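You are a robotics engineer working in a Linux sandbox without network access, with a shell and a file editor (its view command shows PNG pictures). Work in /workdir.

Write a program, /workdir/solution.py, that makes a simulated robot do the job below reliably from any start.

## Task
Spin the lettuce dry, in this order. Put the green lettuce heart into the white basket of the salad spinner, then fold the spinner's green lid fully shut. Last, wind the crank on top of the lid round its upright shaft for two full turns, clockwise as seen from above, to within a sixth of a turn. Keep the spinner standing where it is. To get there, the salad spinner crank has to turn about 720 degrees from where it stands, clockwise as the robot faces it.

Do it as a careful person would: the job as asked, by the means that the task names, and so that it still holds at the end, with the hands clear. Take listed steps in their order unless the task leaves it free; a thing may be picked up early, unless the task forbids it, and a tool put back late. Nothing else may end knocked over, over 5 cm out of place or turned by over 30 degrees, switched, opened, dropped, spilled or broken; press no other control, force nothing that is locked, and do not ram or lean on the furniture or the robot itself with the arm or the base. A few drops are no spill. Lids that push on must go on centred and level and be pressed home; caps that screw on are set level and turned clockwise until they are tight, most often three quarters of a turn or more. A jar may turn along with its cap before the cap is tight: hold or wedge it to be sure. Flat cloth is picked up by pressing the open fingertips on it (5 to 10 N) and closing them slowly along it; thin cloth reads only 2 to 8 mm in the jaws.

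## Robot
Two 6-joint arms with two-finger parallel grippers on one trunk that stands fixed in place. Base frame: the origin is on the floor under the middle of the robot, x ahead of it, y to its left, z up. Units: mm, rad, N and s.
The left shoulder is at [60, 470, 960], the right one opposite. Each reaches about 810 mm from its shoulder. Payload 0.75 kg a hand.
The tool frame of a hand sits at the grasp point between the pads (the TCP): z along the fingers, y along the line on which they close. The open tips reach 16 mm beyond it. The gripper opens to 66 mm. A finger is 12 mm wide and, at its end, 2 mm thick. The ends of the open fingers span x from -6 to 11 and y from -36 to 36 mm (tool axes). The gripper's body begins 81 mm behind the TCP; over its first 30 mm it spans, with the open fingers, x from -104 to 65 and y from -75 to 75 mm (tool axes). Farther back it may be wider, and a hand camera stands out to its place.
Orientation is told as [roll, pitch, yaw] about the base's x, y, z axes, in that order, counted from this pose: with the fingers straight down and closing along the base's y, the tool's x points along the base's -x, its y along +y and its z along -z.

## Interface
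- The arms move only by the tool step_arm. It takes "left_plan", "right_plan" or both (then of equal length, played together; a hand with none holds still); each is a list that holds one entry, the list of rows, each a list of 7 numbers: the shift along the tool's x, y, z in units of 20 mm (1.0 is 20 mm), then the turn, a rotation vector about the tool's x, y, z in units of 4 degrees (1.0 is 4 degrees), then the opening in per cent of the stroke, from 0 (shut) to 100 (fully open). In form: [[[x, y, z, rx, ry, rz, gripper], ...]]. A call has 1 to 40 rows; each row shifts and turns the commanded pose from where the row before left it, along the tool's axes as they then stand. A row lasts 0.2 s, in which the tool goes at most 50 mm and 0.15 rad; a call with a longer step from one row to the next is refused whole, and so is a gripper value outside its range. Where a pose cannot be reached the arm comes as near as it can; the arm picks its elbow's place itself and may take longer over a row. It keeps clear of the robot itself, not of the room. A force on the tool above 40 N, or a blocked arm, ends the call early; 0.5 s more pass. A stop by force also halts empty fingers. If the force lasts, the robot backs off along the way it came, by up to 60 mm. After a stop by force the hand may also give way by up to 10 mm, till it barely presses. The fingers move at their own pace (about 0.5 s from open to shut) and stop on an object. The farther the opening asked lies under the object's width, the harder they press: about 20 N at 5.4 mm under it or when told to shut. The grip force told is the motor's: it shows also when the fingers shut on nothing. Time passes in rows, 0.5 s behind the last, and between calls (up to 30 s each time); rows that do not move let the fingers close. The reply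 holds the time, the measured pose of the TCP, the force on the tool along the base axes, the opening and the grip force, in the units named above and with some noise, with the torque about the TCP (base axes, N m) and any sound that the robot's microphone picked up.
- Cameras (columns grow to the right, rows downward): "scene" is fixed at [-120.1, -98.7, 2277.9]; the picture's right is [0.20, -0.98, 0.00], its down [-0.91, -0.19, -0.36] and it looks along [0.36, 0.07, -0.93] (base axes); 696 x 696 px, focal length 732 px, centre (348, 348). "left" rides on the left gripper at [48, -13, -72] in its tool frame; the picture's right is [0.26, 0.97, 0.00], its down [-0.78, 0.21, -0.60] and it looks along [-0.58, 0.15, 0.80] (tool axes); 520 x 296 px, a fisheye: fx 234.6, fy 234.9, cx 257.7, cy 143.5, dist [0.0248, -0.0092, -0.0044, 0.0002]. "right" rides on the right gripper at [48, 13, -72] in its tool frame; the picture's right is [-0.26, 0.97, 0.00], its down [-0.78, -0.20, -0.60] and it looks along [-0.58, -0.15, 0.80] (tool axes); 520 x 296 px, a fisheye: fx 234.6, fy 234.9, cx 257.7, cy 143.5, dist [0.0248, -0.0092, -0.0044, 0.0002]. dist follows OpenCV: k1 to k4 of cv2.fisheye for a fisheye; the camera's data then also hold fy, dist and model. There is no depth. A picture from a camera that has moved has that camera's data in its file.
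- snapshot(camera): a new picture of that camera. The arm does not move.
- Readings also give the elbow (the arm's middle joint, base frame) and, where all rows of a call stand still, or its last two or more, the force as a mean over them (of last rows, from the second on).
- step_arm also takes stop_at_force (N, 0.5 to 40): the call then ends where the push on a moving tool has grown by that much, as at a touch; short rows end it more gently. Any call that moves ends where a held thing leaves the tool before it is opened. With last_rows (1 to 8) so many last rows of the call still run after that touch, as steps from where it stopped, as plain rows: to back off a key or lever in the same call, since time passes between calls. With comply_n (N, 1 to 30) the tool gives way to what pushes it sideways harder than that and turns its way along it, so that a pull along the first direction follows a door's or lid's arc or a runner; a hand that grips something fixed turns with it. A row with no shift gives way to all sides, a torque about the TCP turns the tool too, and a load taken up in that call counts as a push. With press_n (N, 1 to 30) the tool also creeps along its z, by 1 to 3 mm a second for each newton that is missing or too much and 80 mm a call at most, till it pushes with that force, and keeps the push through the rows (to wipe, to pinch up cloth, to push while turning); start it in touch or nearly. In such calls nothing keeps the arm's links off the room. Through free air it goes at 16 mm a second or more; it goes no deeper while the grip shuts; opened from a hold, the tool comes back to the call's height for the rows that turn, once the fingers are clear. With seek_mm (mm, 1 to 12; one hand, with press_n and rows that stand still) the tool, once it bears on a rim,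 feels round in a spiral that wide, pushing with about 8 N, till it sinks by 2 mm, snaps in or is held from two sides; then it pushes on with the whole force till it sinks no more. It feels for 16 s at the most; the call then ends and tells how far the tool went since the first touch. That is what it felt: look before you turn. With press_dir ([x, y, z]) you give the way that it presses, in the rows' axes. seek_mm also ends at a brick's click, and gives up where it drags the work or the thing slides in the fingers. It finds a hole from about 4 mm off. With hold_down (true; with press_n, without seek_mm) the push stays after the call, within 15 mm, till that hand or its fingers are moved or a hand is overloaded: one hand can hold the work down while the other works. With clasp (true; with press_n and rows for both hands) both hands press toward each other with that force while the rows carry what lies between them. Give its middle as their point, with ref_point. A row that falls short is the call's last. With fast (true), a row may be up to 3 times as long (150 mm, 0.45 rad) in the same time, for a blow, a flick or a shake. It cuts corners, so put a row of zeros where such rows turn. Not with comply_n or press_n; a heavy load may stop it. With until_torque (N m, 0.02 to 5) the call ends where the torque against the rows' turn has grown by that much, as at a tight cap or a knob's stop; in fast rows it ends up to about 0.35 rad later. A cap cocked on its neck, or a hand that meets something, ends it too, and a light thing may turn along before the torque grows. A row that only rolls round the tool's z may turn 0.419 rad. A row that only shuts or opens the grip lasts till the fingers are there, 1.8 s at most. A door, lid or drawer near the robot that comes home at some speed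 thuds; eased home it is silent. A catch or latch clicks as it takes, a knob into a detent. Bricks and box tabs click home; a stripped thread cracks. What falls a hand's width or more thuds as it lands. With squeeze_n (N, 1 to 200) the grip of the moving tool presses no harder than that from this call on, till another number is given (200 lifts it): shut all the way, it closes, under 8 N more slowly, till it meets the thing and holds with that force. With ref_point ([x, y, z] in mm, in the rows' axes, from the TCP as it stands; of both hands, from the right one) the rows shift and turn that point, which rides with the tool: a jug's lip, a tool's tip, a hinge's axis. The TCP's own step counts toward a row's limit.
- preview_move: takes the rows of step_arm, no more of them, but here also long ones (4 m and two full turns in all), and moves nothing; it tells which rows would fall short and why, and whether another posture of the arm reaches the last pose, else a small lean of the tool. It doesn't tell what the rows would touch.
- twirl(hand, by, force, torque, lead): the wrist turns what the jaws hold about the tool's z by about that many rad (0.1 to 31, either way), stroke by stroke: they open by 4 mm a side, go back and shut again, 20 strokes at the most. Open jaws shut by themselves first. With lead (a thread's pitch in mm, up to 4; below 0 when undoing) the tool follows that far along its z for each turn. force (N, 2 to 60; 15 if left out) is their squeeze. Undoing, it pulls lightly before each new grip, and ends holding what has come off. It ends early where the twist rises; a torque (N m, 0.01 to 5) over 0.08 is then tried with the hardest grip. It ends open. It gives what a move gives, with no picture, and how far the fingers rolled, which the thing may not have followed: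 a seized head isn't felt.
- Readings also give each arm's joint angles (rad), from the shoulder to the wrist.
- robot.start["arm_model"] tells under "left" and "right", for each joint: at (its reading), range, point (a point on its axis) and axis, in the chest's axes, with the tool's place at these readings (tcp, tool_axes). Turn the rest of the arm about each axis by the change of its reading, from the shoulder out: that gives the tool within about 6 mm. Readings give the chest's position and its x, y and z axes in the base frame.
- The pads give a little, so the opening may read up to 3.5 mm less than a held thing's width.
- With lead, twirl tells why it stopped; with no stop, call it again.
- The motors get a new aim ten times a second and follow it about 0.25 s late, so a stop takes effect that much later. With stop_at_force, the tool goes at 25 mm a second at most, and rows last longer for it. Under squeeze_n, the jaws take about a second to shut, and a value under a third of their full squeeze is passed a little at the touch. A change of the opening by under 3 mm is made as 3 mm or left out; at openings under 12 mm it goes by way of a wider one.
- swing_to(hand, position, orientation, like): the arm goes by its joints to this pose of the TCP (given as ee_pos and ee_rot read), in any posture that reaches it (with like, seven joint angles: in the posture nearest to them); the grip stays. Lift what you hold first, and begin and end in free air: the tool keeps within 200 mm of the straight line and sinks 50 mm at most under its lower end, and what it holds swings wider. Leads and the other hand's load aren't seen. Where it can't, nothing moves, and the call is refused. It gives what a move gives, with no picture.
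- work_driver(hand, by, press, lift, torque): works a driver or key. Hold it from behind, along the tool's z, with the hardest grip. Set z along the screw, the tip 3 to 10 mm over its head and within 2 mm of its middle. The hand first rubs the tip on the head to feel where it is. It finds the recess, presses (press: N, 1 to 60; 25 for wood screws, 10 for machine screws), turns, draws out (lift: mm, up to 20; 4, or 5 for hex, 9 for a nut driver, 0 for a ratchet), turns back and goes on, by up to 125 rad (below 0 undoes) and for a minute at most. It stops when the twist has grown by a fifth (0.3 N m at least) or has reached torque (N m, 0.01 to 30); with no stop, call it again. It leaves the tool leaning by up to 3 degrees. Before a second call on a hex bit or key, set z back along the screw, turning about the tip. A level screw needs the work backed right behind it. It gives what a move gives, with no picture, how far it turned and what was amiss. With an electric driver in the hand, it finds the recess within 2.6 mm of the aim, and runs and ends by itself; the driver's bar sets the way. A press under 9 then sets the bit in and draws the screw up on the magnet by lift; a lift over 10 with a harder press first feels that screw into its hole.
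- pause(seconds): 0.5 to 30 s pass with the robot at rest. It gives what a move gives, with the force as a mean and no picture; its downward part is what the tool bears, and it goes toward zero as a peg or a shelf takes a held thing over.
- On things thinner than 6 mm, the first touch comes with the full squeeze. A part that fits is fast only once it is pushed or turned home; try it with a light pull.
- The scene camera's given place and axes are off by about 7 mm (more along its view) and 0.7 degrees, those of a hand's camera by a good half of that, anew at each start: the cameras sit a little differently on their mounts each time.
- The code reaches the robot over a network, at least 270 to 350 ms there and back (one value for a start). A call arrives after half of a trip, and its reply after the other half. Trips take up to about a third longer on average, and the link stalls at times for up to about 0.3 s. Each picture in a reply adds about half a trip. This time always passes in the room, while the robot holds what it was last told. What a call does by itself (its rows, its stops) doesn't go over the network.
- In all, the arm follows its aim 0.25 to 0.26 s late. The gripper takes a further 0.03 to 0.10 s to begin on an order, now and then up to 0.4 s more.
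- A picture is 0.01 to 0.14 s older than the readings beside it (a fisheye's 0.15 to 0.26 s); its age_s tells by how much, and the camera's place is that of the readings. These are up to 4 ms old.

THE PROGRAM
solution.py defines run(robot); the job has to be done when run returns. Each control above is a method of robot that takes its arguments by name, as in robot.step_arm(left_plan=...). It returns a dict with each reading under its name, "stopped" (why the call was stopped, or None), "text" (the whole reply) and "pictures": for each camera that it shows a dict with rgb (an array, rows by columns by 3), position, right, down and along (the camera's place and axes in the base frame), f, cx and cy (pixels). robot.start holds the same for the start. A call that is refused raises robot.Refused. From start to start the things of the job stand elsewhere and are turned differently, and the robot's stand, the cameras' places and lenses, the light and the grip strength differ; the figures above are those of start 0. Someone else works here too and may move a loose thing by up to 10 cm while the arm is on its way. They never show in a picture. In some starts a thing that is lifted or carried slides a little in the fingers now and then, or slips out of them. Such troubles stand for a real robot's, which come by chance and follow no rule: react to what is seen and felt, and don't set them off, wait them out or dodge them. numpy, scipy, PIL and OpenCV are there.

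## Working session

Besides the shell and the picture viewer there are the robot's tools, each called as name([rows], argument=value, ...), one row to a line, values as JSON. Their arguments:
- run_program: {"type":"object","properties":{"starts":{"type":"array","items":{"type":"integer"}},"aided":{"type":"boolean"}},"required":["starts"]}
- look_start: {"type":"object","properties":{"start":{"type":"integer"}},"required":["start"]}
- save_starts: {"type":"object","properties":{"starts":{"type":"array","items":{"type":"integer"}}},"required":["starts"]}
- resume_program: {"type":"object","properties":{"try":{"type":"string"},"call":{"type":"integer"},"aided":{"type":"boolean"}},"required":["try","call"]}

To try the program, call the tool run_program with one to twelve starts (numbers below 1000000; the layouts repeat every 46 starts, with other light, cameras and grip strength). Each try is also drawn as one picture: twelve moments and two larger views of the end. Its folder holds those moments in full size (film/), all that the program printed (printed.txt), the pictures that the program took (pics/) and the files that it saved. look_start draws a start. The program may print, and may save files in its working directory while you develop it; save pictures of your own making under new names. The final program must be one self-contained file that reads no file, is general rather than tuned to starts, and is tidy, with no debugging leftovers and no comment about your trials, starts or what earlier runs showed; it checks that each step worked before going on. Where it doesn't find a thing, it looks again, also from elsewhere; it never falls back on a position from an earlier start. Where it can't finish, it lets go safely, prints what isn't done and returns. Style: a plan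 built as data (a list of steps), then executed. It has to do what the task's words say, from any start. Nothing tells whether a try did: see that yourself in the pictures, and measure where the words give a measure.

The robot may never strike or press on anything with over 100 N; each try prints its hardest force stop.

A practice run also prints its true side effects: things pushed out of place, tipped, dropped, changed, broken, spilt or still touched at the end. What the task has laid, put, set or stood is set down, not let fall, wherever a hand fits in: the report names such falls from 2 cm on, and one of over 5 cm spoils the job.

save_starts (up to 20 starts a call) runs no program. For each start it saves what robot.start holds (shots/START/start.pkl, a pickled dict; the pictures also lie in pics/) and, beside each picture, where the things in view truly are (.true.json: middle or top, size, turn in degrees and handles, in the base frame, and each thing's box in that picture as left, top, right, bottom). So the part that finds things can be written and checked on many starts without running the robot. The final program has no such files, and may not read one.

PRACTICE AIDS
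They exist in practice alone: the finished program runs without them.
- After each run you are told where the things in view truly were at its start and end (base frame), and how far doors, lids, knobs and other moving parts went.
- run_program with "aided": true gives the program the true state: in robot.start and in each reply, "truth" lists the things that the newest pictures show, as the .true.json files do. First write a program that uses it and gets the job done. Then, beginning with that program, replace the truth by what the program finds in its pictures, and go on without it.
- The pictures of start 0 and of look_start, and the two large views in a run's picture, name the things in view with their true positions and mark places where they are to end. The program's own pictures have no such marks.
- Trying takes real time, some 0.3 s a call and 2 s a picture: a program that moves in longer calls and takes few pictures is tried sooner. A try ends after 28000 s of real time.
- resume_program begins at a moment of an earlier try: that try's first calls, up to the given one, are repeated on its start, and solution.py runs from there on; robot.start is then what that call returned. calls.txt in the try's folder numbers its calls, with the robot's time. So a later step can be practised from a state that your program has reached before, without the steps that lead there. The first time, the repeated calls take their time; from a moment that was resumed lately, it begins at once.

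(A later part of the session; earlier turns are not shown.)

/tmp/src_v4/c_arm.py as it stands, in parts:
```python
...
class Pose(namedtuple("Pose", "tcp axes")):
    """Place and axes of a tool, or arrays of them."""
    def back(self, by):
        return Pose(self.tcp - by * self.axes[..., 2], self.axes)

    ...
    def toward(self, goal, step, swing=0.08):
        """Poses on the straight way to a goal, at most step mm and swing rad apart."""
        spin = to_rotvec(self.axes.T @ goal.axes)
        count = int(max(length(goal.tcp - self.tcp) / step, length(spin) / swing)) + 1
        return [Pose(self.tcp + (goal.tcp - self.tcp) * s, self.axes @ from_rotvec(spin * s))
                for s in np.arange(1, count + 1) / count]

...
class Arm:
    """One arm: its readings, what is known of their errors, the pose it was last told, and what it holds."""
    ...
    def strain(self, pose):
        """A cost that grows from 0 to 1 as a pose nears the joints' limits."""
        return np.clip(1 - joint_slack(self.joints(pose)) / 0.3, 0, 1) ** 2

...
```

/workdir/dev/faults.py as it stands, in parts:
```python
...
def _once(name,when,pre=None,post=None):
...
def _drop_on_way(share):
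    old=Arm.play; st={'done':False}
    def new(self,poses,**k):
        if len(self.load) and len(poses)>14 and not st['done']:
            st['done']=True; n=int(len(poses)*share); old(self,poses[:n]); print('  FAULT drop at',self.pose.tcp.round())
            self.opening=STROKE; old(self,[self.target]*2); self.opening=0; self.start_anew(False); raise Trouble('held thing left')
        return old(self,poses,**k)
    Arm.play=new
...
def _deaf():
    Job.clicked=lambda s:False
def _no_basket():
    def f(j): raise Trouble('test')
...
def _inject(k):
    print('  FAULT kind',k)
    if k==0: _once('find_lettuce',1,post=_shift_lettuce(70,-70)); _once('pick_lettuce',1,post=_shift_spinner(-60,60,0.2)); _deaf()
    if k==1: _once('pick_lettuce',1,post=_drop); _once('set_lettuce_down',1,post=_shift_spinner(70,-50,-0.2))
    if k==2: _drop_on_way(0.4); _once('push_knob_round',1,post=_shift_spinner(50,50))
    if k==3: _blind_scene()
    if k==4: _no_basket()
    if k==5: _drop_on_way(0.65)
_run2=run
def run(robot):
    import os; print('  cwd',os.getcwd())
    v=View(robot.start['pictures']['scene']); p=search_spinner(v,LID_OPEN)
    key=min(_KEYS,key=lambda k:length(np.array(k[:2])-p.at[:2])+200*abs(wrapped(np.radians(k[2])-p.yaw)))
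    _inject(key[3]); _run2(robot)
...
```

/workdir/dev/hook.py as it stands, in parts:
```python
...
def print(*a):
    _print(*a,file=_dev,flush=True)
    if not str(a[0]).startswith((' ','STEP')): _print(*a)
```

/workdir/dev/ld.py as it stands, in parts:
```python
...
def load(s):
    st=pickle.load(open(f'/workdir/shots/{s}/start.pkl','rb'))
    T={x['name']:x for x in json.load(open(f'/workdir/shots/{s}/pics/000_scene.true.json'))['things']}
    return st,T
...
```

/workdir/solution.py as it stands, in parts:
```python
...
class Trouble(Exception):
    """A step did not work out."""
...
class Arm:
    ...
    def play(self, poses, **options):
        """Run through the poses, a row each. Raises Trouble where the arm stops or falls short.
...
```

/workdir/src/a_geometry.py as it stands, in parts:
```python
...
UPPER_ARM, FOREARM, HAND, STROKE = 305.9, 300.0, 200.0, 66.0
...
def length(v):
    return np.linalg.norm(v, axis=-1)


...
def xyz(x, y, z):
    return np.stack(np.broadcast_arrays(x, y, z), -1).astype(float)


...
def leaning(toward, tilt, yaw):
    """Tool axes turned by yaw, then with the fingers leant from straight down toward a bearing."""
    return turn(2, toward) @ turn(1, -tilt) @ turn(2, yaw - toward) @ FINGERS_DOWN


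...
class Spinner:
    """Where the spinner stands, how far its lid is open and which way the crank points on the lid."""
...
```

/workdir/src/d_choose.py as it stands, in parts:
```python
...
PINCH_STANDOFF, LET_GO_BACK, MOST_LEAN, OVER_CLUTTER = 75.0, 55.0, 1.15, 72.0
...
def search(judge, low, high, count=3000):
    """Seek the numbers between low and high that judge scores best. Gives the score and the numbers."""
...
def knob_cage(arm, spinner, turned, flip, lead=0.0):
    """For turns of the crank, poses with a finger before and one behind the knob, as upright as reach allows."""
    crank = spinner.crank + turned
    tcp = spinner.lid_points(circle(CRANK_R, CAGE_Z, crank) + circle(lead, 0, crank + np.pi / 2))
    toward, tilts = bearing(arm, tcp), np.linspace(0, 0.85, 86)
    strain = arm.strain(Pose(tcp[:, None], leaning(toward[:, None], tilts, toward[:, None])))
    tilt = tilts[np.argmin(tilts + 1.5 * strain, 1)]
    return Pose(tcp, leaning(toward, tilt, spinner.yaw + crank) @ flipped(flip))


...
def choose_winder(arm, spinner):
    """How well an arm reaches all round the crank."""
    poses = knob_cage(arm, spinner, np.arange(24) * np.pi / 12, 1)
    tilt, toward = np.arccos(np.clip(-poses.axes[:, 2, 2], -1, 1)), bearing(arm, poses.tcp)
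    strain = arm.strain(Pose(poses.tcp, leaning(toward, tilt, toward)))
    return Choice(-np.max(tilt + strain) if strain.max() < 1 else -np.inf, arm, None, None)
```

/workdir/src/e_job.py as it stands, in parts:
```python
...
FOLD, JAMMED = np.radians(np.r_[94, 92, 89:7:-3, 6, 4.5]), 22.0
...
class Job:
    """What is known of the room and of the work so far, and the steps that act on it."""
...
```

View /workdir/runs/027_start215/film.png

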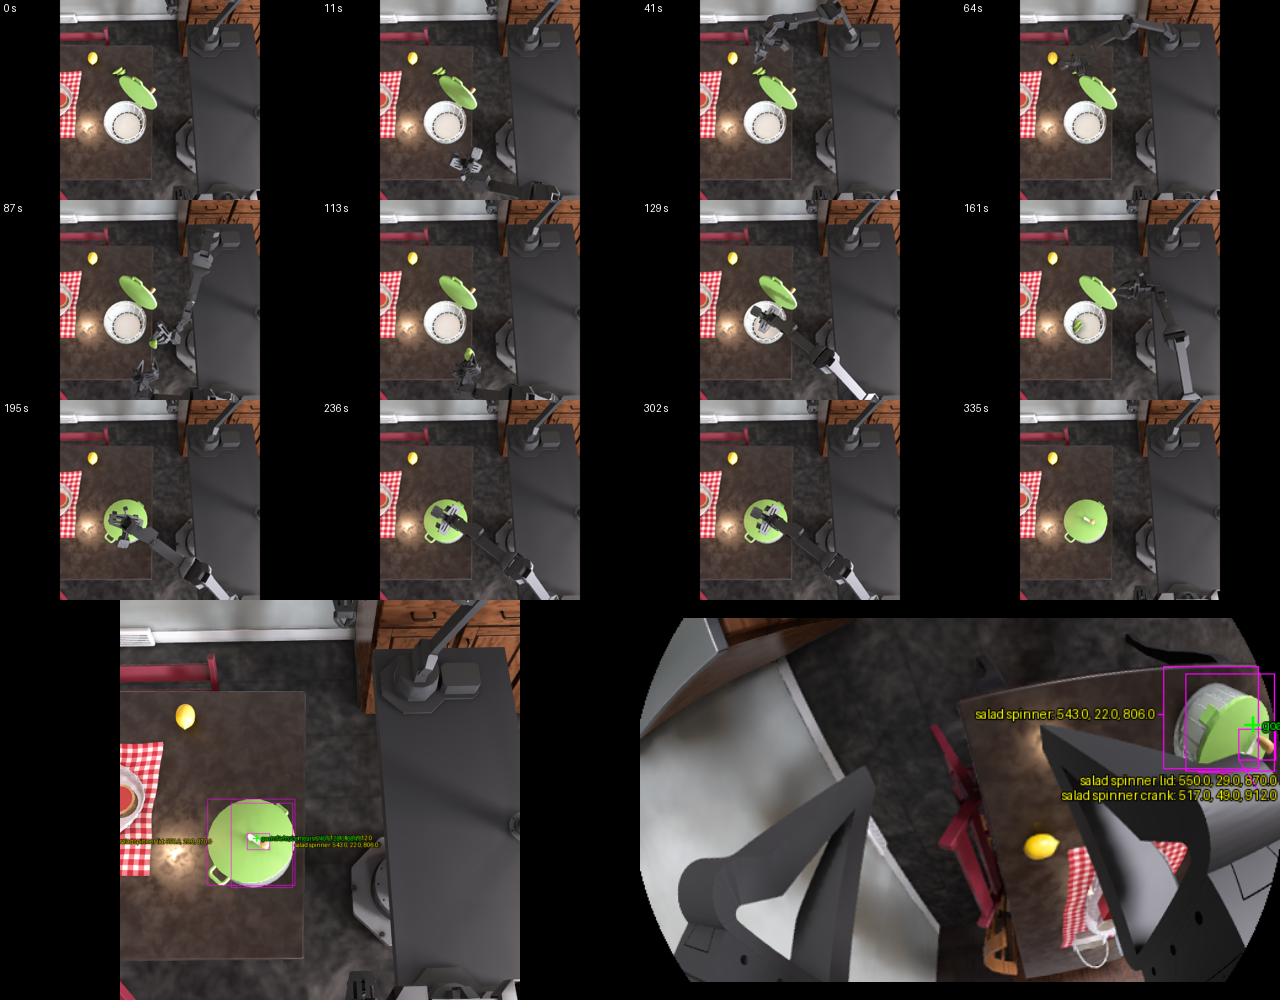

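```bash
cd /workdir && grep -E "^(6[89]|7[0-9]|80) " runs/027_start187/moves.txt | cut -c1-330; grep -n -B6 -A8 "! 74" runs/027_start187/dev.txt | cut -c1-200; python3 - <<'E'
import pickle,numpy as np
np.set_printoptions(legacy='1.25',suppress=True,linewidth=200,precision=2)
M=pickle.load(open('/workdir/runs/027_start187/moves.pkl','rb'))
for m in M:
    if 70<=m['n']<=77: print(m['n'],m['read'],m['cmd'][0],m['cmd'][-1],m['force'])
E
```

```text
68 truth e heart [480.0, -21.0, 774.0]    | spinner [478.0, -6.0, 806.0] 55.0 0  | ner lid -0.0   [[599.0, -92.0, 866.0]] | r crank -174.9   [[460.0, -54.0, 923.0]] |  basket -524.6   
69 t150.8 right step_arm n2 [433.3 -48.3 926.2] miss [ 1.2 -1.   5.7] F[-8.4, -10.9, -7.8] gap 65.9 []
70 t153.3 right step_arm n8 [416.2 -65.6 990.6] miss [0.9 0.3 0.1] F[-1.2, -2.1, -9.1] gap 65.9 []
71 truth e heart [480.0, -21.0, 774.0]    | spinner [478.0, -6.0, 806.0] 55.0 0  | ner lid -0.0   [[599.0, -92.0, 866.0]] | r crank -175.0   [[460.0, -54.0, 923.0]] |  basket -524.9   
72 t162.7 right step_arm n39 [443.7 -56.9 990.9] miss [-2.   0.7 -4.5] F[-18.3, -19.8, -8.6] gap 65.9 []
73 truth e heart [480.0, -21.0, 774.0]    | spinner [478.0, -6.0, 806.0] 55.0 0  | ner lid -0.0   [[599.0, -92.0, 866.0]] | r crank -175.0   [[460.0, -54.0, 923.0]] |  basket -524.9   
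74 t165.8 right step_arm n6 [449.8 -58.  959.7] miss [ 1.5 -0.5 -0.6] F[-16.5, -16.5, -7.2] gap 65.9 ['stopped in row 6 (right hand): the force on the tool passed its limit at 40 N (the readings are from after the stop); the commanded pose is now the measured one']
75 t167.3 right step_arm n3 [447.8 -59.9 950.2] miss [ -0.4  -2.5 -10.1] F[26.6, 27.3, 5.9] gap 65.9 []
76 t168.8 right step_arm n3 [445.4 -57.3 969.6] miss [-2.9  0.1  9.3] F[-20.4, -21.5, -9.3] gap 65.9 []
77 t171.0 right step_arm n7 [448.1 -54.  925.3] miss [-1.8  1.7  4.9] F[22.4, 22.3, 4.1] gap 65.9 []
78 t172.4 right step_arm n3 [451.5 -56.7 923.6] miss [ 1.6 -1.   3.2] F[20.5, 20.9, 4.2] gap 65.9 []
79 t174.2 right step_arm n2 [451.7 -57.6 922.3] miss [ 1.8 -1.9  1.9] F[20.7, 21.5, 3.9] gap 50.9 []
80 t176.7 right step_arm n8 [423.5  -0.8 926.4] miss [ 2.1 -2.3  5.9] F[13.9, 12.7, 4.1] gap 51.2 []
51-  crank -178.0 0.88
52-  wound -178.0 0.88
53-      lag 2.0 crank -175.0 h 116.0 [478.0, -6.0, 806.0] 55.0 est 56.0
54-  seen right [ 0.2  0.  -0. ] 0.0 [ 0.94  0.   63.  ] 0 dq [ 0.9  0.1  0.1 -2.2  2.4 -2.5] [-1.9 -6.9  4.9]
55-  crank -176.0 0.95
56-  wound -176.0 0.95
57:  ! 74 ['stopped in row 6 (right hand): the force on the tool passed its limit at 40 N (the readings are from after the stop); the commanded pose is now the measured one']
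58-  stroke -179.0 1 51
59-      lag -8.0 crank -232.4 h 52.0 [478.0, -6.0, 806.0] 54.0 est 56.0
60-  seen right [0.2 0.7 0. ] -0.6 [ 0.96  0.   44.  ] 1 dq [ 0.9  0.  -0.1 -2.3  2.3 -2.5] [-1.8 -6.8  5. ]
61-      lag -13.0 crank -280.9 h 53.0 [478.0, -6.0, 806.0] 54.0 est 55.0
62-  seen right [1.2 1.1 0. ] -0.3 [ 0.89  0.   51.  ] 0 dq [ 0.9  0.  -0.1 -2.3  2.2 -2.5] [-1.8 -6.9  5. ]
63-      lag -15.0 crank -321.7 h 54.0 [478.0, -6.0, 806.0] 54.0 est 55.0
64-  seen right [0.8 0.4 0. ] 0.1 [ 0.95  0.   39.  ] 0 dq [ 0.9  0.1 -0.1 -2.3  2.2 -2.5] [-1.9 -6.9  5. ]
65-      lag -6.0 crank -356.9 h 52.0 [478.0, -6.0, 806.0] 54.0 est 55.0
70 [0.84 0.89 0.56 0.03 1.63 2.92] [0.84 0.96 0.58 0.04 1.49 2.91] [0.84 0.83 0.56 0.04 1.63 2.91] [-1.2, -2.1, -9.1]
72 [ 0.81  1.08  0.2   0.02  1.79 -0.15] [0.84 0.83 0.56 0.04 1.63 2.91] [ 0.81  1.06  0.21  0.03  1.78 -0.16] [-18.3, -19.8, -8.6]
74 [ 0.8   1.    0.45  0.02  1.59 -0.19] [ 0.81  1.06  0.21  0.03  1.78 -0.16] [ 0.8   0.95  0.47  0.04  1.58 -0.19] [-16.5, -16.5, -7.2]
75 [ 0.8   0.98  0.51  0.04  1.55 -0.19] [ 0.8   1.    0.45  0.02  1.59 -0.19] [ 0.8   0.98  0.47  0.04  1.58 -0.18] [26.6, 27.3, 5.9]
76 [ 0.8   0.98  0.46  0.04  1.6  -0.18] [ 0.8   0.98  0.47  0.04  1.58 -0.18] [ 0.81  1.01  0.39  0.04  1.63 -0.18] [-20.4, -21.5, -9.3]
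77 [ 0.8   0.99  0.59  0.04  1.46 -0.18] [ 0.81  1.01  0.39  0.04  1.63 -0.18] [ 0.81  0.98  0.55  0.04  1.48 -0.18] [22.4, 22.3, 4.1]
```

```bash
cd /workdir && cat > dev/t_wind.py <<'E'
import sys; sys.path[:0]=['/workdir/src','/workdir/dev']
from e_job import *; from ld import *
np.set_printoptions(legacy='1.25',suppress=True,linewidth=170)
class Rb: pass
rb=Rb(); rb.start=load(0)[0]; arms=[Arm(rb,a) for a in('left','right')]
R=[]
for x in range(280,641,20):
  for y in range(-160,161,20):
    sp=Spinner(xyz(x,y,0),0.,0.)
    c=max([choose_winder(a,sp) for a in arms],key=lambda c:c.score); a=c.arm
    P=knob_cage(a,sp,np.arange(48)*np.pi/24,1)
    far=lambda p:length(p.tcp-HAND*p.axes[...,2]-a.shoulder).max()
    R.append((x,y,c.score,np.arccos(-P.axes[:,2,2]).max(),far(P),far(P.back(75))))
R=np.array(R); ok=np.isfinite(R[:,2])
print('feasible',ok.sum(),len(R),'max x',R[ok,0].max(),'infeasible min x',R[~ok,0].min() if (~ok).any() else None)
print('cage reach',R[ok,4].max().round(),'standoff reach',np.sort(R[ok,5])[::-1][:10].round(),'n>600',(R[ok,5]>600).sum(),'mean tilt',R[ok,3].mean().round(3))
E
python3 dev/t_wind.py
python3 - <<'E'
p='/workdir/src/d_choose.py'; s=open(p).read()
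a="""    strain = arm.strain(Pose(tcp[:, None], leaning(toward[:, None], tilts, toward[:, None])))
    tilt = tilts[np.argmin(tilts + 1.5 * strain, 1)]
"""
b="""    leant = Pose(tcp[:, None], leaning(toward[:, None], tilts, toward[:, None]))
    tilt = tilts[np.argmin(tilts + 1.5 * np.maximum(arm.strain(leant), arm.strain(leant.back(PINCH_STANDOFF))), 1)]
"""
assert a in s; open(p,'w').write(s.replace(a,b))
E
python3 dev/t_wind.py
```

```text
feasible 297 323 max x 640.0 infeasible min x 580.0
cage reach 593.0 standoff reach [606. 606. 606. 606. 606. 606. 606. 606. 606. 606.] n>600 151 mean tilt 0.281
feasible 297 323 max x 640.0 infeasible min x 580.0
cage reach 593.0 standoff reach [581. 581. 581. 581. 581. 581. 581. 581. 581. 581.] n>600 0 mean tilt 0.301
```

```bash
cd /workdir && python3 - <<'E'
p='dev/faults.py'; s=open(p).read()
s=s.replace("""    Job.clicked=lambda s:False
""","""    old=Arm.note
    def new(self,reply): old(self,reply); self.heard=''
    Arm.note=new
def _abort_fold(chunks):
    old=Job.ease_down; st={'done':False}
    def new(self,arm,opened,hold):
        if st['done']: return old(self,arm,opened,hold)
        st['done']=True
        for lids in np.array_split(FOLD,6)[:chunks]: arm.play([hold(l) for l in lids])
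        raise Trouble('test abort')
    Job.ease_down=new
def _wrong_crank(j): j.spinner=replace(j.spinner,crank=0.9)
""")
s=s.replace("    if k==5: _drop_on_way(0.65)\n","""    if k==5: _drop_on_way(0.65)
    if k==6: _deaf()
    if k==7: _abort_fold(1)
    if k==8: _abort_fold(3)
    if k==9: _once('fold_lid',1,pre=_wrong_crank)
""")
s=s[:s.index('_KEYS=[')]+"_KEYS=[(369,73,-135,0),(343,86,-92,6),(350,42,-78,7),(478,114,75,7),(390,60,-38,8),(448,-75,11,8),(458,60,100,9),(531,71,-15,-1),(561,69,-2,-1),(484,-9,56,-1)]\n"
open(p,'w').write(s)
E
python3 dev/build.py dev && cat dev/faults.py >> solution.py && python3 -c "import solution" && rm -f moves.txt dev.txt
python3 - <<'E'
import sys; sys.path[:0]=['/workdir/src','/workdir/dev']
from e_job import *; from ld import *
class Rb: pass
rb=Rb(); rb.start=load(0)[0]; arms=[Arm(rb,a) for a in('left','right')]; w=[]
for x in range(280,601,20):
  for y in range(-160,161,20):
    sp=Spinner(xyz(x,y,0),0.,0.); c=max([choose_winder(a,sp) for a in arms],key=lambda c:c.score)
    if np.isfinite(c.score): w.append(np.abs(np.diff(np.arccos(np.clip(-knob_cage(c.arm,sp,np.arange(58)*.11,1).axes[:,2,2],-1,1)))).max())
print(np.sort(w)[-5:])
E
```

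```text
[0.03 0.03 0.03 0.03 0.03]
```

run_program(starts=[230,255,298,208,207,235,188,191,185,233], aided=true)

```text
start 230: the program ran to its end; ended at 600 s after 263 calls; force stops 0; side effects: none; picture: runs/028_start230/film.png
truly, at the start (base frame, mm): lettuce heart middle [404.0, -215.0, 766.0]; salad spinner middle [375.0, 67.0, 806.0], turned -135.0 degrees; salad spinner lid middle [462.0, -20.0, 1001.0], turned to 95.0 degrees (shut 0.0, open 95.0); salad spinner crank middle [465.0, -76.0, 996.0], turned to 0.0 degrees (shut 0.0, open 360.0)
truly, at the end (base frame, mm): lettuce heart middle [402.0, 70.0, 774.0]; salad spinner middle [374.0, 67.0, 806.0], turned -135.0 degrees; salad spinner lid middle [367.0, 74.0, 870.0], turned to -0.0 degrees (shut 0.0, open 95.0); salad spinner crank middle [336.0, 54.0, 912.0], turned to -734.1 degrees (shut 0.0, open 360.0)
truly, parts that move: salad spinner lid turns from 0 (shut) to 95 (open) degrees: 95 at the start, -0 to 95 on the way, -0 at the end; salad spinner crank turns from 0 (shut) to 360 (open) degrees: 0 at the start, -734.1 to 7.2 on the way, -734.1 at the end; salad spinner basket turns from 0 (shut) to 360 (open) degrees: 0.1 at the start, -1.6 to 21.5 on the way, -1.6 at the end
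set the lettuce down in the basket: the spinner has been moved
fold the lid shut: the lid's catch has not taken
fold the lid shut: the lid's catch has not taken
fold the lid shut: the lid's catch has not taken
fold the lid shut: the lid's catch has not taken
fold the lid shut: the lid's catch has not taken
Done: the lettuce is in the basket, the lid is shut and the crank has made two turns.

start 255: the program ran to its end; ended at 296 s after 129 calls; force stops 0; side effects: none; picture: runs/028_start255/film.png
truly, at the start (base frame, mm): lettuce heart middle [304.0, -215.0, 766.0]; salad spinner middle [351.0, 86.0, 806.0], turned -92.0 degrees; salad spinner lid middle [474.0, 82.0, 1001.0], turned to 95.0 degrees (shut 0.0, open 95.0); salad spinner crank middle [515.0, 43.0, 996.0], turned to 0.0 degrees (shut 0.0, open 360.0); lemon middle [471.0, -307.0, 779.0]
truly, at the end (base frame, mm): lettuce heart middle [372.0, 94.0, 774.0]; salad spinner middle [351.0, 86.0, 806.0], turned -92.0 degrees; salad spinner lid middle [341.0, 86.0, 870.0], turned to -0.0 degrees (shut 0.0, open 95.0); salad spinner crank middle [340.0, 48.0, 912.0], turned to -723.3 degrees (shut 0.0, open 360.0)
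truly, parts that move: salad spinner lid turns from 0 (shut) to 95 (open) degrees: 95 at the start, -0 to 95 on the way, -0 at the end; salad spinner crank turns from 0 (shut) to 360 (open) degrees: 0 at the start, -723.3 to 0.2 on the way, -723.3 at the end; salad spinner basket turns from 0 (shut) to 360 (open) degrees: 0.1 at the start, -2169.8 to 0.5 on the way, -2169.8 at the end
Done: the lettuce is in the basket, the lid is shut and the crank has made two turns.

start 298: the program ran to its end; ended at 324 s after 144 calls; force stops 0; side effects: none; picture: runs/028_start298/film.png
truly, at the start (base frame, mm): lettuce heart middle [354.0, -265.0, 766.0]; salad spinner middle [358.0, 44.0, 806.0], turned -78.0 degrees; salad spinner lid middle [479.0, 68.0, 1001.0], turned to 95.0 degrees (shut 0.0, open 95.0); salad spinner crank middle [528.0, 40.0, 996.0], turned to 0.0 degrees (shut 0.0, open 360.0)
truly, at the end (base frame, mm): lettuce heart middle [372.0, 47.0, 774.0]; salad spinner middle [358.0, 43.0, 806.0], turned -79.0 degrees; salad spinner lid middle [348.0, 41.0, 870.0], turned to -0.0 degrees (shut 0.0, open 95.0); salad spinner crank middle [353.0, 4.0, 912.0], turned to -726.1 degrees (shut 0.0, open 360.0)
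truly, parts that move: salad spinner lid turns from 0 (shut) to 95 (open) degrees: 95 at the start, -0 to 95 on the way, -0 at the end; salad spinner crank turns from 0 (shut) to 360 (open) degrees: 0 at the start, -726.1 to 0.2 on the way, -726.1 at the end; salad spinner basket turns from 0 (shut) to 360 (open) degrees: 0.1 at the start, -2178.3 to 0.7 on the way, -2178.3 at the end
fold the lid shut: test abort
Done: the lettuce is in the basket, the lid is shut and the crank has made two turns.

start 208: the program ran to its end; ended at 391 s after 158 calls; force stops 0; side effects: none; picture: runs/028_start208/film.png
truly, at the start (base frame, mm): lettuce heart middle [404.0, -215.0, 766.0]; salad spinner middle [470.0, 116.0, 806.0], turned 75.0 degrees; salad spinner lid middle [351.0, 148.0, 1001.0], turned to 95.0 degrees (shut 0.0, open 95.0); salad spinner crank middle [321.0, 196.0, 996.0], turned to 0.0 degrees (shut 0.0, open 360.0)
truly, at the end (base frame, mm): lettuce heart middle [456.0, 139.0, 774.0]; salad spinner middle [470.0, 117.0, 806.0], turned 74.0 degrees; salad spinner lid middle [479.0, 114.0, 870.0], turned to -0.0 degrees (shut 0.0, open 95.0); salad spinner crank middle [494.0, 149.0, 912.0], turned to -730.1 degrees (shut 0.0, open 360.0)
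truly, parts that move: salad spinner lid turns from 0 (shut) to 95 (open) degrees: 95 at the start, -0 to 95 on the way, -0 at the end; salad spinner crank turns from 0 (shut) to 360 (open) degrees: 0 at the start, -730.1 to 2.9 on the way, -730.1 at the end; salad spinner basket turns from 0 (shut) to 360 (open) degrees: 0.1 at the start, -2190.2 to 8.7 on the way, -2190.2 at the end
fold the lid shut: test abort
Done: the lettuce is in the basket, the lid is shut and the crank has made two turns.

start 207: the program ran to its end; ended at 293 s after 125 calls; force stops 0; side effects: none; picture: runs/028_start207/film.png
truly, at the start (base frame, mm): lettuce heart middle [404.0, -215.0, 766.0]; salad spinner middle [395.0, 66.0, 806.0], turned -38.0 degrees; salad spinner lid middle [471.0, 163.0, 1001.0], turned to 95.0 degrees (shut 0.0, open 95.0); salad spinner crank middle [527.0, 173.0, 996.0], turned to 0.0 degrees (shut 0.0, open 360.0)
truly, at the end (base frame, mm): salad spinner middle [395.0, 66.0, 806.0], turned -38.0 degrees; salad spinner lid middle [389.0, 58.0, 870.0], turned to -0.0 degrees (shut 0.0, open 95.0); salad spinner crank middle [418.0, 35.0, 912.0], turned to -723.1 degrees (shut 0.0, open 360.0)
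truly, parts that move: salad spinner lid turns from 0 (shut) to 95 (open) degrees: 95 at the start, -0 to 95 on the way, -0 at the end; salad spinner crank turns from 0 (shut) to 360 (open) degrees: 0 at the start, -723.1 to 0.7 on the way, -723.1 at the end; salad spinner basket turns from 0 (shut) to 360 (open) degrees: 0.1 at the start, -2169.4 to 2.1 on the way, -2169.4 at the end
fold the lid shut: test abort
Done: the lettuce is in the basket, the lid is shut and the crank has made two turns.

start 235: the program ran to its end; ended at 265 s after 120 calls; force stops 0; side effects: none; picture: runs/028_start235/film.png
truly, at the start (base frame, mm): lettuce heart middle [354.0, -365.0, 766.0]; salad spinner middle [446.0, -67.0, 806.0], turned 11.0 degrees; salad spinner lid middle [423.0, 54.0, 1001.0], turned to 95.0 degrees (shut 0.0, open 95.0); salad spinner crank middle [453.0, 103.0, 996.0], turned to 0.0 degrees (shut 0.0, open 360.0); lemon middle [521.0, -457.0, 779.0]
truly, at the end (base frame, mm): salad spinner middle [447.0, -67.0, 806.0], turned 11.0 degrees; salad spinner lid middle [449.0, -77.0, 870.0], turned to -0.0 degrees (shut 0.0, open 95.0); salad spinner crank middle [486.0, -77.0, 912.0], turned to -733.3 degrees (shut 0.0, open 360.0); lemon middle [521.0, -457.0, 779.0]
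truly, parts that move: salad spinner lid turns from 0 (shut) to 95 (open) degrees: 95 at the start, -0 to 95 on the way, -0 at the end; salad spinner crank turns from 0 (shut) to 360 (open) degrees: 0 at the start, -733.3 to 0.2 on the way, -733.3 at the end; salad spinner basket turns from 0 (shut) to 360 (open) degrees: 0.1 at the start, -2199.8 to 0.5 on the way, -2199.8 at the end
fold the lid shut: test abort
Done: the lettuce is in the basket, the lid is shut and the crank has made two turns.

start 188: the program ran to its end; ended at 366 s after 159 calls; force stops 0; side effects: none; picture: runs/028_start188/film.png
truly, at the start (base frame, mm): lettuce heart middle [404.0, -215.0, 766.0]; salad spinner middle [450.0, 59.0, 806.0], turned 100.0 degrees; salad spinner lid middle [329.0, 38.0, 1001.0], turned to 95.0 degrees (shut 0.0, open 95.0); salad spinner crank middle [281.0, 68.0, 996.0], turned to 0.0 degrees (shut 0.0, open 360.0)
truly, at the end (base frame, mm): salad spinner middle [450.0, 59.0, 806.0], turned 99.0 degrees; salad spinner lid middle [460.0, 61.0, 870.0], turned to -0.0 degrees (shut 0.0, open 95.0); salad spinner crank middle [457.0, 98.0, 912.0], turned to -726.9 degrees (shut 0.0, open 360.0)
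truly, parts that move: salad spinner lid turns from 0 (shut) to 95 (open) degrees: 95 at the start, -0 to 95 on the way, -0 at the end; salad spinner crank turns from 0 (shut) to 360 (open) degrees: 0 at the start, -726.9 to 3.4 on the way, -726.9 at the end; salad spinner basket turns from 0 (shut) to 360 (open) degrees: 0.1 at the start, -2180.8 to 10.3 on the way, -2180.8 at the end
fold the lid shut: the crank's knob does not show where it was expected
Done: the lettuce is in the basket, the lid is shut and the crank has made two turns.

start 191: the program ran to its end; ended at 338 s after 147 calls; force stops 0; side effects: none; picture: runs/028_start191/film.png
truly, at the start (base frame, mm): lettuce heart middle [454.0, -215.0, 766.0]; salad spinner middle [533.0, 79.0, 806.0], turned -15.0 degrees; salad spinner lid middle [566.0, 198.0, 1001.0], turned to 95.0 degrees (shut 0.0, open 95.0); salad spinner crank middle [613.0, 228.0, 996.0], turned to 0.0 degrees (shut 0.0, open 360.0)
truly, at the end (base frame, mm): lettuce heart middle [542.0, 68.0, 774.0]; salad spinner middle [533.0, 79.0, 806.0], turned -16.0 degrees; salad spinner lid middle [530.0, 70.0, 870.0], turned to -0.0 degrees (shut 0.0, open 95.0); salad spinner crank middle [568.0, 63.0, 912.0], turned to -718.2 degrees (shut 0.0, open 360.0)
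truly, parts that move: salad spinner lid turns from 0 (shut) to 95 (open) degrees: 95 at the start, -0 to 95 on the way, -0 at the end; salad spinner crank turns from 0 (shut) to 360 (open) degrees: 0 at the start, -718.2 to 7.8 on the way, -718.2 at the end; salad spinner basket turns from 0 (shut) to 360 (open) degrees: 0.1 at the start, -2154.6 to 23.4 on the way, -2154.6 at the end
Done: the lettuce is in the basket, the lid is shut and the crank has made two turns.

start 185: the program ran to its end; ended at 330 s after 145 calls; force stops 0; side effects: none; picture: runs/028_start185/film.png
truly, at the start (base frame, mm): lettuce heart middle [454.0, -215.0, 766.0]; salad spinner middle [561.0, 77.0, 806.0], turned -2.0 degrees; salad spinner lid middle [566.0, 200.0, 1001.0], turned to 95.0 degrees (shut 0.0, open 95.0); salad spinner crank middle [606.0, 241.0, 996.0], turned to 0.0 degrees (shut 0.0, open 360.0)
truly, at the end (base frame, mm): lettuce heart middle [591.0, 67.0, 774.0]; salad spinner middle [562.0, 81.0, 806.0], turned 0.0 degrees; salad spinner lid middle [562.0, 71.0, 870.0], turned to -0.0 degrees (shut 0.0, open 95.0); salad spinner crank middle [600.0, 71.0, 912.0], turned to -722.7 degrees (shut 0.0, open 360.0)
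truly, parts that move: salad spinner lid turns from 0 (shut) to 95 (open) degrees: 95 at the start, -0 to 95 on the way, -0 at the end; salad spinner crank turns from 0 (shut) to 360 (open) degrees: 0 at the start, -722.7 to 4.6 on the way, -722.7 at the end; salad spinner basket turns from 0 (shut) to 360 (open) degrees: 0.1 at the start, -2168.2 to 13.9 on the way, -2168.2 at the end
Done: the lettuce is in the basket, the lid is shut and the crank has made two turns.

start 233: the program ran to its end; ended at 277 s after 126 calls; force stops 0; side effects: none; picture: runs/028_start233/film.png
truly, at the start (base frame, mm): lettuce heart middle [721.0, -149.0, 766.0]; salad spinner middle [477.0, -5.0, 806.0], turned 56.0 degrees; salad spinner lid middle [375.0, 64.0, 1001.0], turned to 95.0 degrees (shut 0.0, open 95.0); salad spinner crank middle [362.0, 119.0, 996.0], turned to 0.0 degrees (shut 0.0, open 360.0)
truly, at the end (base frame, mm): salad spinner middle [478.0, -6.0, 806.0], turned 54.0 degrees; salad spinner lid middle [486.0, -12.0, 870.0], turned to -0.0 degrees (shut 0.0, open 95.0); salad spinner crank middle [505.0, 21.0, 912.0], turned to -716.8 degrees (shut 0.0, open 360.0)
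truly, parts that move: salad spinner lid turns from 0 (shut) to 95 (open) degrees: 95 at the start, -0 to 95 on the way, -0 at the end; salad spinner crank turns from 0 (shut) to 360 (open) degrees: 0 at the start, -716.8 to 12.1 on the way, -716.8 at the end; salad spinner basket turns from 0 (shut) to 360 (open) degrees: 0.1 at the start, -2150.3 to 36.3 on the way, -2150.3 at the end
Done: the lettuce is in the basket, the lid is shut and the crank has made two turns.
```

```bash
cd /workdir && sed -n '/STEP fold/,$p' runs/028_start230/dev.txt | grep -v "^STEP\|seen" | cut -c1-150 | head -120; grep truth runs/028_start230/moves.txt | sed 's/\[\[[^|]*\]\]//g' | cut -c1-170 | awk 'NR>14' | head -50
```

```text
  lid right crank 32
  crank 0.0 1.0
  wound 0.0 1.0
  pinch 21.4 [1.3 1.  1.3]
  fold 80.0 [ 0.5 -0.9  0.1] 21.4
  fold 62.0 [-0.9  1.1 -0.5] 21.2
  fold 47.0 [-1.2  0.8 -1.1] 21.2
  fold 32.0 [-1.9  1.  -2.8] 20.9
  fold 17.0 [-0.7 -0.4 -2.3] 20.7
  fold 4.0 [-0.5 -1.1 -2.3] 20.7
  ! 62 ['heard: click']
  shut  0 [ 0.6 -1.6 -0.4] 20.7
  shut  4 [ 2.  0. -2.] 20.0
  shut  8 [ 2.6  0.6 -2.9] 20.0
  shut  12 [ 3.5  1.4 -5.6] 19.6
  shut  16 [  3.4   1.2 -11.4] 17.9
  shut  20 [  2.2   0.7 -19. ] 16.1
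  shut  24 [  2.4   0.9 -19.8] 15.4
  shut  28 [  2.1   1.6 -22.9] 14.0
  let go 0
fold the lid shut: the lid's catch has not taken
  lid right crank 32
      lag 86.0 crank 3.1 h 190.0 [375.0, 67.0, 806.0] -135.0 est -135.0
      lag 2.0 crank 3.1 h 118.0 [375.0, 67.0, 806.0] -135.0 est -134.0
      lag 2.0 crank 3.1 h 118.0 [375.0, 67.0, 806.0] -135.0 est -134.0
  crank 2.0 1.0
  wound 2.0 1.0
  pinch 20.2 [ 1.5 -1.4 -3.3]
  shut  0 [0. 0. 0.] 20.2
  shut  4 [ 0.4  0.6 -0.8] 20.0
  shut  8 [ 0.9  1.1 -3.6] 19.3
  shut  12 [ 1.1  1.3 -4. ] 19.3
  shut  16 [ 2.5  2.4 -9.8] 17.7
  shut  20 [  3.    2.5 -11.4] 17.0
  shut  24 [  3.5   2.7 -15.1] 15.6
  shut  28 [  3.5   2.7 -15.8] 15.6
  let go 0
fold the lid shut: the lid's catch has not taken
  lid right crank 32
      lag -89.0 crank 7.2 h 191.0 [375.0, 67.0, 806.0] -135.0 est -135.0
      lag 5.0 crank 7.2 h 120.0 [375.0, 67.0, 806.0] -135.0 est -134.0
      lag 5.0 crank 7.2 h 121.0 [375.0, 67.0, 806.0] -135.0 est -134.0
  crank 7.0 1.0
  wound 7.0 1.0
  pinch 21.4 [-1.4  1.5 -0.1]
  shut  0 [0. 0. 0.] 21.4
  shut  4 [ 0.6  0.7 -2.4] 20.5
  shut  8 [ 0.5  1.  -4.4] 20.0
  shut  12 [ 0.8  1.2 -5.4] 19.8
  shut  16 [ 0.7  1.4 -8.3] 19.1
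  shut  20 [  1.4   2.6 -11.5] 18.2
  shut  24 [  1.6   2.9 -15. ] 17.0
  shut  28 [  2.    3.  -18.5] 16.8
  let go 0
fold the lid shut: the lid's catch has not taken
  lid right crank 32
      lag -90.0 crank 5.7 h 184.0 [375.0, 67.0, 806.0] -135.0 est -135.0
      lag -2.0 crank 5.7 h 120.0 [375.0, 67.0, 806.0] -135.0 est -134.0
      lag -2.0 crank 5.7 h 121.0 [375.0, 67.0, 806.0] -135.0 est -134.0
  crank 7.0 0.99
  wound 7.0 0.99
  pinch 22.1 [-0.7  2.8  2. ]
  shut  0 [-0.1  0.  -0. ] 22.1
  shut  4 [ 0.6  1.2 -2.7] 20.7
  shut  8 [ 0.7  1.4 -3. ] 20.7
  shut  12 [ 0.9  2.2 -6.4] 20.0
  shut  16 [ 0.9  2.3 -6.5] 20.0
  shut  20 [  0.6   2.2 -10.4] 19.1
  shut  24 [  0.3   1.9 -13.6] 17.9
  shut  28 [  0.7   3.  -18.6] 16.1
  let go 0
fold the lid shut: the lid's catch has not taken
  lid right crank 32
      lag 87.0 crank 3.4 h 207.0 [375.0, 67.0, 806.0] -135.0 est -135.0
      lag -4.0 crank 3.4 h 119.0 [375.0, 67.0, 806.0] -135.0 est -134.0
      lag -4.0 crank 3.4 h 120.0 [375.0, 67.0, 806.0] -135.0 est -134.0
  crank 5.0 0.98
  wound 5.0 0.98
  pinch 21.4 [-1.2  2.8  0.2]
  shut  0 [-0.   0.1 -0. ] 21.4
  shut  4 [ 0.9  1.2 -2.3] 20.5
  shut  8 [ 0.9  1.5 -2.6] 20.5
  shut  12 [ 1.2  2.3 -3.6] 20.0
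  shut  16 [ 1.4  2.5 -5.4] 20.0
  shut  20 [ 1.5  3.  -9.1] 19.1
  shut  24 [  0.9   3.  -15.7] 16.8
  shut  28 [  1.5   3.5 -18.4] 15.6
  let go 0
fold the lid shut: the lid's catch has not taken
  lid right crank 32
      lag -71.0 crank 0.6 h 222.0 [375.0, 67.0, 806.0] -135.0 est -135.0
      lag -4.0 crank 0.6 h 120.0 [375.0, 67.0, 806.0] -135.0 est -134.0
      lag -4.0 crank 0.6 h 121.0 [375.0, 67.0, 806.0] -135.0 est -134.0
  crank 2.0 0.99
  wound 2.0 0.99
  pinch 20.9 [-2.2  1.2 -1.1]
  shut  0 [0.  0.1 0. ] 20.9
  shut  4 [ 1.2  1.1 -2.6] 20.2
  shut  8 [ 1.2  1.6 -5.9] 19.6
  shut  12 [ 1.2  1.5 -8.7] 18.6
  shut  16 [ 1.4  1.6 -9.5] 18.6
  shut  20 [  1.6   2.  -11.2] 18.2
  shut  24 [  1.6   2.  -12.6] 17.7
  let go 0
      lag 26.0 crank -0.5 h 179.0 [375.0, 67.0, 806.0] -135.0 est -134.0
  crank 3.0 0.97
  wound 3.0 0.97
      lag -3.0 crank -0.5 h 119.0 [375.0, 67.0, 806.0] -135.0 est -135.0
  crank 2.0 0.97
  wound 2.0 0.97
  stroke -250.0 1 36
      lag -11.0 crank -59.2 h 47.0 [374.0, 67.0, 806.0] -135.0 est -135.0
      lag -6.0 crank -103.7 h 48.0 [374.0, 67.0, 806.0] -135.0 est -135.0
      lag -3.0 crank -151.3 h 46.0 [374.0, 67.0, 806.0] -135.0 est -135.0
      lag -9.0 crank -205.4 h 46.0 [374.0, 67.0, 806.0] -135.0 est -134.0
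      lag -4.0 crank -250.3 h 45.0 [374.0, 67.0, 806.0] -135.0 est -134.0
      lag -3.0 crank -250.4 h 124.0 [374.0, 67.0, 806.0] -135.0 est -134.0
  crank 111.0 0.96
  wound -249.0 0.96
      lag -3.0 crank -250.4 h 118.0 [374.0, 67.0, 806.0] -135.0 est -134.0
33 truth e heart [304.0, -474.0, 1157.0]    | spinner [375.0, 67.0, 806.0] -135.0 0  | ner lid 95.0    | r crank 0.0   
37 truth e heart [377.0, 92.0, 920.0]    | spinner [375.0, 67.0, 806.0] -135.0 0  | ner lid 95.0    | r crank 0.0    |  basket 0.1   
46 truth e heart [395.0, 94.0, 774.0]    | spinner [375.0, 67.0, 806.0] -135.0 0  | ner lid 95.0    | r crank 0.1    |  basket 0.2   
48 truth e heart [395.0, 94.0, 774.0]    | spinner [375.0, 67.0, 806.0] -135.0 0  | ner lid 95.0    | r crank 0.1    |  basket 0.2   
50 truth e heart [395.0, 94.0, 774.0]    | spinner [375.0, 67.0, 806.0] -135.0 0  | ner lid 95.0    | r crank 0.1    |  basket 0.2   
51 truth e heart [395.0, 94.0, 774.0]    | spinner [375.0, 67.0, 806.0] -135.0 0  | ner lid 95.0    | r crank 0.1    |  basket 0.2   
75 truth e heart [391.0, 98.0, 774.0]    | spinner [375.0, 67.0, 806.0] -135.0 0  | ner lid -0.0    | r crank 3.1   
77 truth e heart [391.0, 98.0, 774.0]    | spinner [375.0, 67.0, 806.0] -135.0 0  | ner lid -0.0    | r crank 3.1    |  basket 9.4   
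79 truth e heart [391.0, 98.0, 774.0]    | spinner [375.0, 67.0, 806.0] -135.0 0  | ner lid -0.0    | r crank 3.1    |  basket 9.4   
80 truth e heart [391.0, 98.0, 774.0]    | spinner [375.0, 67.0, 806.0] -135.0 0  | ner lid -0.0    | r crank 3.1    |  basket 9.4   
97 truth e heart [386.0, 102.0, 774.0]    | spinner [375.0, 67.0, 806.0] -135.0 0  | ner lid -0.0    | r crank 7.2   
99 truth e heart [386.0, 102.0, 774.0]    | spinner [375.0, 67.0, 806.0] -135.0 0  | ner lid -0.0    | r crank 7.2    |  basket 21.5   
101 truth e heart [386.0, 102.0, 774.0]    | spinner [375.0, 67.0, 806.0] -135.0 0  | ner lid -0.0    | r crank 7.2    |  basket 21.5   
102 truth e heart [386.0, 102.0, 774.0]    | spinner [375.0, 67.0, 806.0] -135.0 0  | ner lid -0.0    | r crank 7.2    |  basket 21.5   
121 truth e heart [388.0, 100.0, 774.0]    | spinner [375.0, 67.0, 806.0] -135.0 0  | ner lid -0.0    | r crank 5.7   
123 truth e heart [388.0, 100.0, 774.0]    | spinner [375.0, 67.0, 806.0] -135.0 0  | ner lid -0.0    | r crank 5.7    |  basket 17.1   
125 truth e heart [388.0, 100.0, 774.0]    | spinner [375.0, 67.0, 806.0] -135.0 0  | ner lid -0.0    | r crank 5.7    |  basket 17.1   
126 truth e heart [388.0, 100.0, 774.0]    | spinner [375.0, 67.0, 806.0] -135.0 0  | ner lid -0.0    | r crank 5.7    |  basket 17.1   
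145 truth e heart [391.0, 98.0, 774.0]    | spinner [375.0, 67.0, 806.0] -135.0 0  | ner lid -0.0    | r crank 3.4   
147 truth e heart [391.0, 98.0, 774.0]    | spinner [375.0, 67.0, 806.0] -135.0 0  | ner lid -0.0    | r crank 3.4    |  basket 10.3   
149 truth e heart [391.0, 98.0, 774.0]    | spinner [375.0, 67.0, 806.0] -135.0 0  | ner lid -0.0    | r crank 3.4    |  basket 10.3   
150 truth e heart [391.0, 98.0, 774.0]    | spinner [375.0, 67.0, 806.0] -135.0 0  | ner lid -0.0    | r crank 3.4    |  basket 10.3   
169 truth e heart [394.0, 94.0, 774.0]    | spinner [375.0, 67.0, 806.0] -135.0 0  | ner lid -0.0    | r crank 0.6   
171 truth e heart [394.0, 94.0, 774.0]    | spinner [375.0, 67.0, 806.0] -135.0 0  | ner lid -0.0    | r crank 0.6    |  basket 1.8   
173 truth e heart [394.0, 94.0, 774.0]    | spinner [375.0, 67.0, 806.0] -135.0 0  | ner lid -0.0    | r crank 0.6    |  basket 1.8   
174 truth e heart [394.0, 94.0, 774.0]    | spinner [375.0, 67.0, 806.0] -135.0 0  | ner lid -0.0    | r crank 0.6    |  basket 1.8   
193 truth spinner [375.0, 67.0, 806.0] -135.0 0  | ner lid -0.0    | r crank -0.5   
195 truth spinner [375.0, 67.0, 806.0] -135.0 0  | ner lid -0.0    | r crank -0.5   
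202 truth spinner [374.0, 67.0, 806.0] -135.0 0  | ner lid -0.0    | r crank -59.2   
204 truth spinner [374.0, 67.0, 806.0] -135.0 0  | ner lid -0.0    | r crank -103.7   
206 truth spinner [374.0, 67.0, 806.0] -135.0 0  | ner lid -0.0    | r crank -151.3   
208 truth spinner [374.0, 67.0, 806.0] -135.0 0  | ner lid -0.0    | r crank -205.4   
210 truth spinner [374.0, 67.0, 806.0] -135.0 0  | ner lid -0.0    | r crank -250.3   
214 truth spinner [374.0, 67.0, 806.0] -135.0 0  | ner lid -0.0    | r crank -250.4   
216 truth spinner [374.0, 67.0, 806.0] -135.0 0  | ner lid -0.0    | r crank -250.4   
221 truth spinner [374.0, 67.0, 806.0] -135.0 0  | ner lid -0.0    | r crank -307.9   
223 truth spinner [374.0, 67.0, 806.0] -135.0 0  | ner lid -0.0    | r crank -363.4   
225 truth spinner [374.0, 67.0, 806.0] -135.0 0  | ner lid -0.0    | r crank -408.8   
227 truth spinner [374.0, 67.0, 806.0] -135.0 0  | ner lid -0.0    | r crank -450.1   
230 truth spinner [374.0, 67.0, 806.0] -135.0 0  | ner lid -0.0    | r crank -450.4   
232 truth spinner [374.0, 67.0, 806.0] -135.0 0  | ner lid -0.0    | r crank -450.4   
237 truth spinner [374.0, 67.0, 806.0] -135.0 0  | ner lid -0.0    | r crank -499.8   
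239 truth spinner [374.0, 67.0, 806.0] -135.0 0  | ner lid -0.0    | r crank -541.9   
241 truth spinner [374.0, 67.0, 806.0] -135.0 0  | ner lid -0.0    | r crank -585.0   
243 truth spinner [374.0, 67.0, 806.0] -135.0 0  | ner lid -0.0    | r crank -625.7   
247 truth spinner [374.0, 67.0, 806.0] -135.0 0  | ner lid -0.0    | r crank -625.7   
249 truth spinner [374.0, 67.0, 806.0] -135.0 0  | ner lid -0.0    | r crank -625.7   
256 truth spinner [374.0, 67.0, 806.0] -135.0 0  | ner lid -0.0    | r crank -683.5   
258 truth spinner [374.0, 67.0, 806.0] -135.0 0  | ner lid -0.0    | r crank -731.4   
262 truth spinner [374.0, 67.0, 806.0] -135.0 0  | ner lid -0.0    | r crank -734.1   
```

```bash
cd /workdir && sed -n '/STEP fold/,/STEP wind/p' runs/028_start255/dev.txt | cut -c1-150; grep -h "basket" runs/*/moves.txt | wc -l; python3 - <<'E'
import glob,re
for f in sorted(glob.glob('/workdir/runs/*/moves.txt')):
    last=None
    for l in open(f):
        m=re.search(r'crank (-?[\d.]+) .*basket (-?[\d.]+)',l)
        if m: last=(float(m[1]),float(m[2]))
    if last and abs(3*last[0]-last[1])>10: print(f,last)
E
```

```text
STEP fold the lid shut
  lid left handle 23
  seen left [ 1.4  0.7 -0. ] -0.2 [  0.92   0.98 203.  ] 3 dq [-1.5  0.1  0.3  1.  -0.5  0.4] [-0.9 -1.1  3.6]
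  seen left [-3.3  3.8 -0.4] 0.2 [  0.87   0.85 188.  ] 7 dq [-0.2 -0.2  0.3  1.9  0.6  1.3] [-5.2 -4.8  8.5]
  seen left [ 0.9 -0.1  0.1] -0.1 [  0.82   0.97 198.  ] 2 dq [-0.4 -0.4  0.5  1.9  0.4  1.6] [-7.1 -2.9  7.8]
  seen left [0.3 0.3 0.3] -0.1 [ 0.78  0.97 72.  ] 2 dq [-0.3 -0.2  0.4  1.9  0.7  1.6] [-6.9 -3.2  7.7]
  pinch 7.0 [ 1.9 -0.1 -3.4]
  fold 80.0 [ 0.6 -1.7 -2.7] 14.8
  fold 62.0 [-1.3 -0.8 -1.3] 14.8
  fold 47.0 [ 0.4 -0.2 -1.8] 15.1
  fold 32.0 [-0.9  0.4  0.3] 15.1
  fold 17.0 [ 2.5 -0.3  0.3] 15.1
  fold 4.0 [ 0.4  1.5 -2.1] 15.1
  ! 52 ['heard: click']
  shut  0 [1.1 1.1 0.9] 14.8
  shut  4 [ 1.2  0.3 -3.3] 14.8
  shut  8 [ 1.8  0.5 -5.9] 15.3
  shut  12 [ 3.  -0.1 -8.2] 15.9
  shut  16 [  4.3  -0.9 -10. ] 16.1
  shut  20 [  5.2  -1.7 -12.1] 16.9
  shut  24 [  5.4  -1.8 -12.5] 17.2
  let go 0
STEP wind the crank two turns clockwise
3358
```

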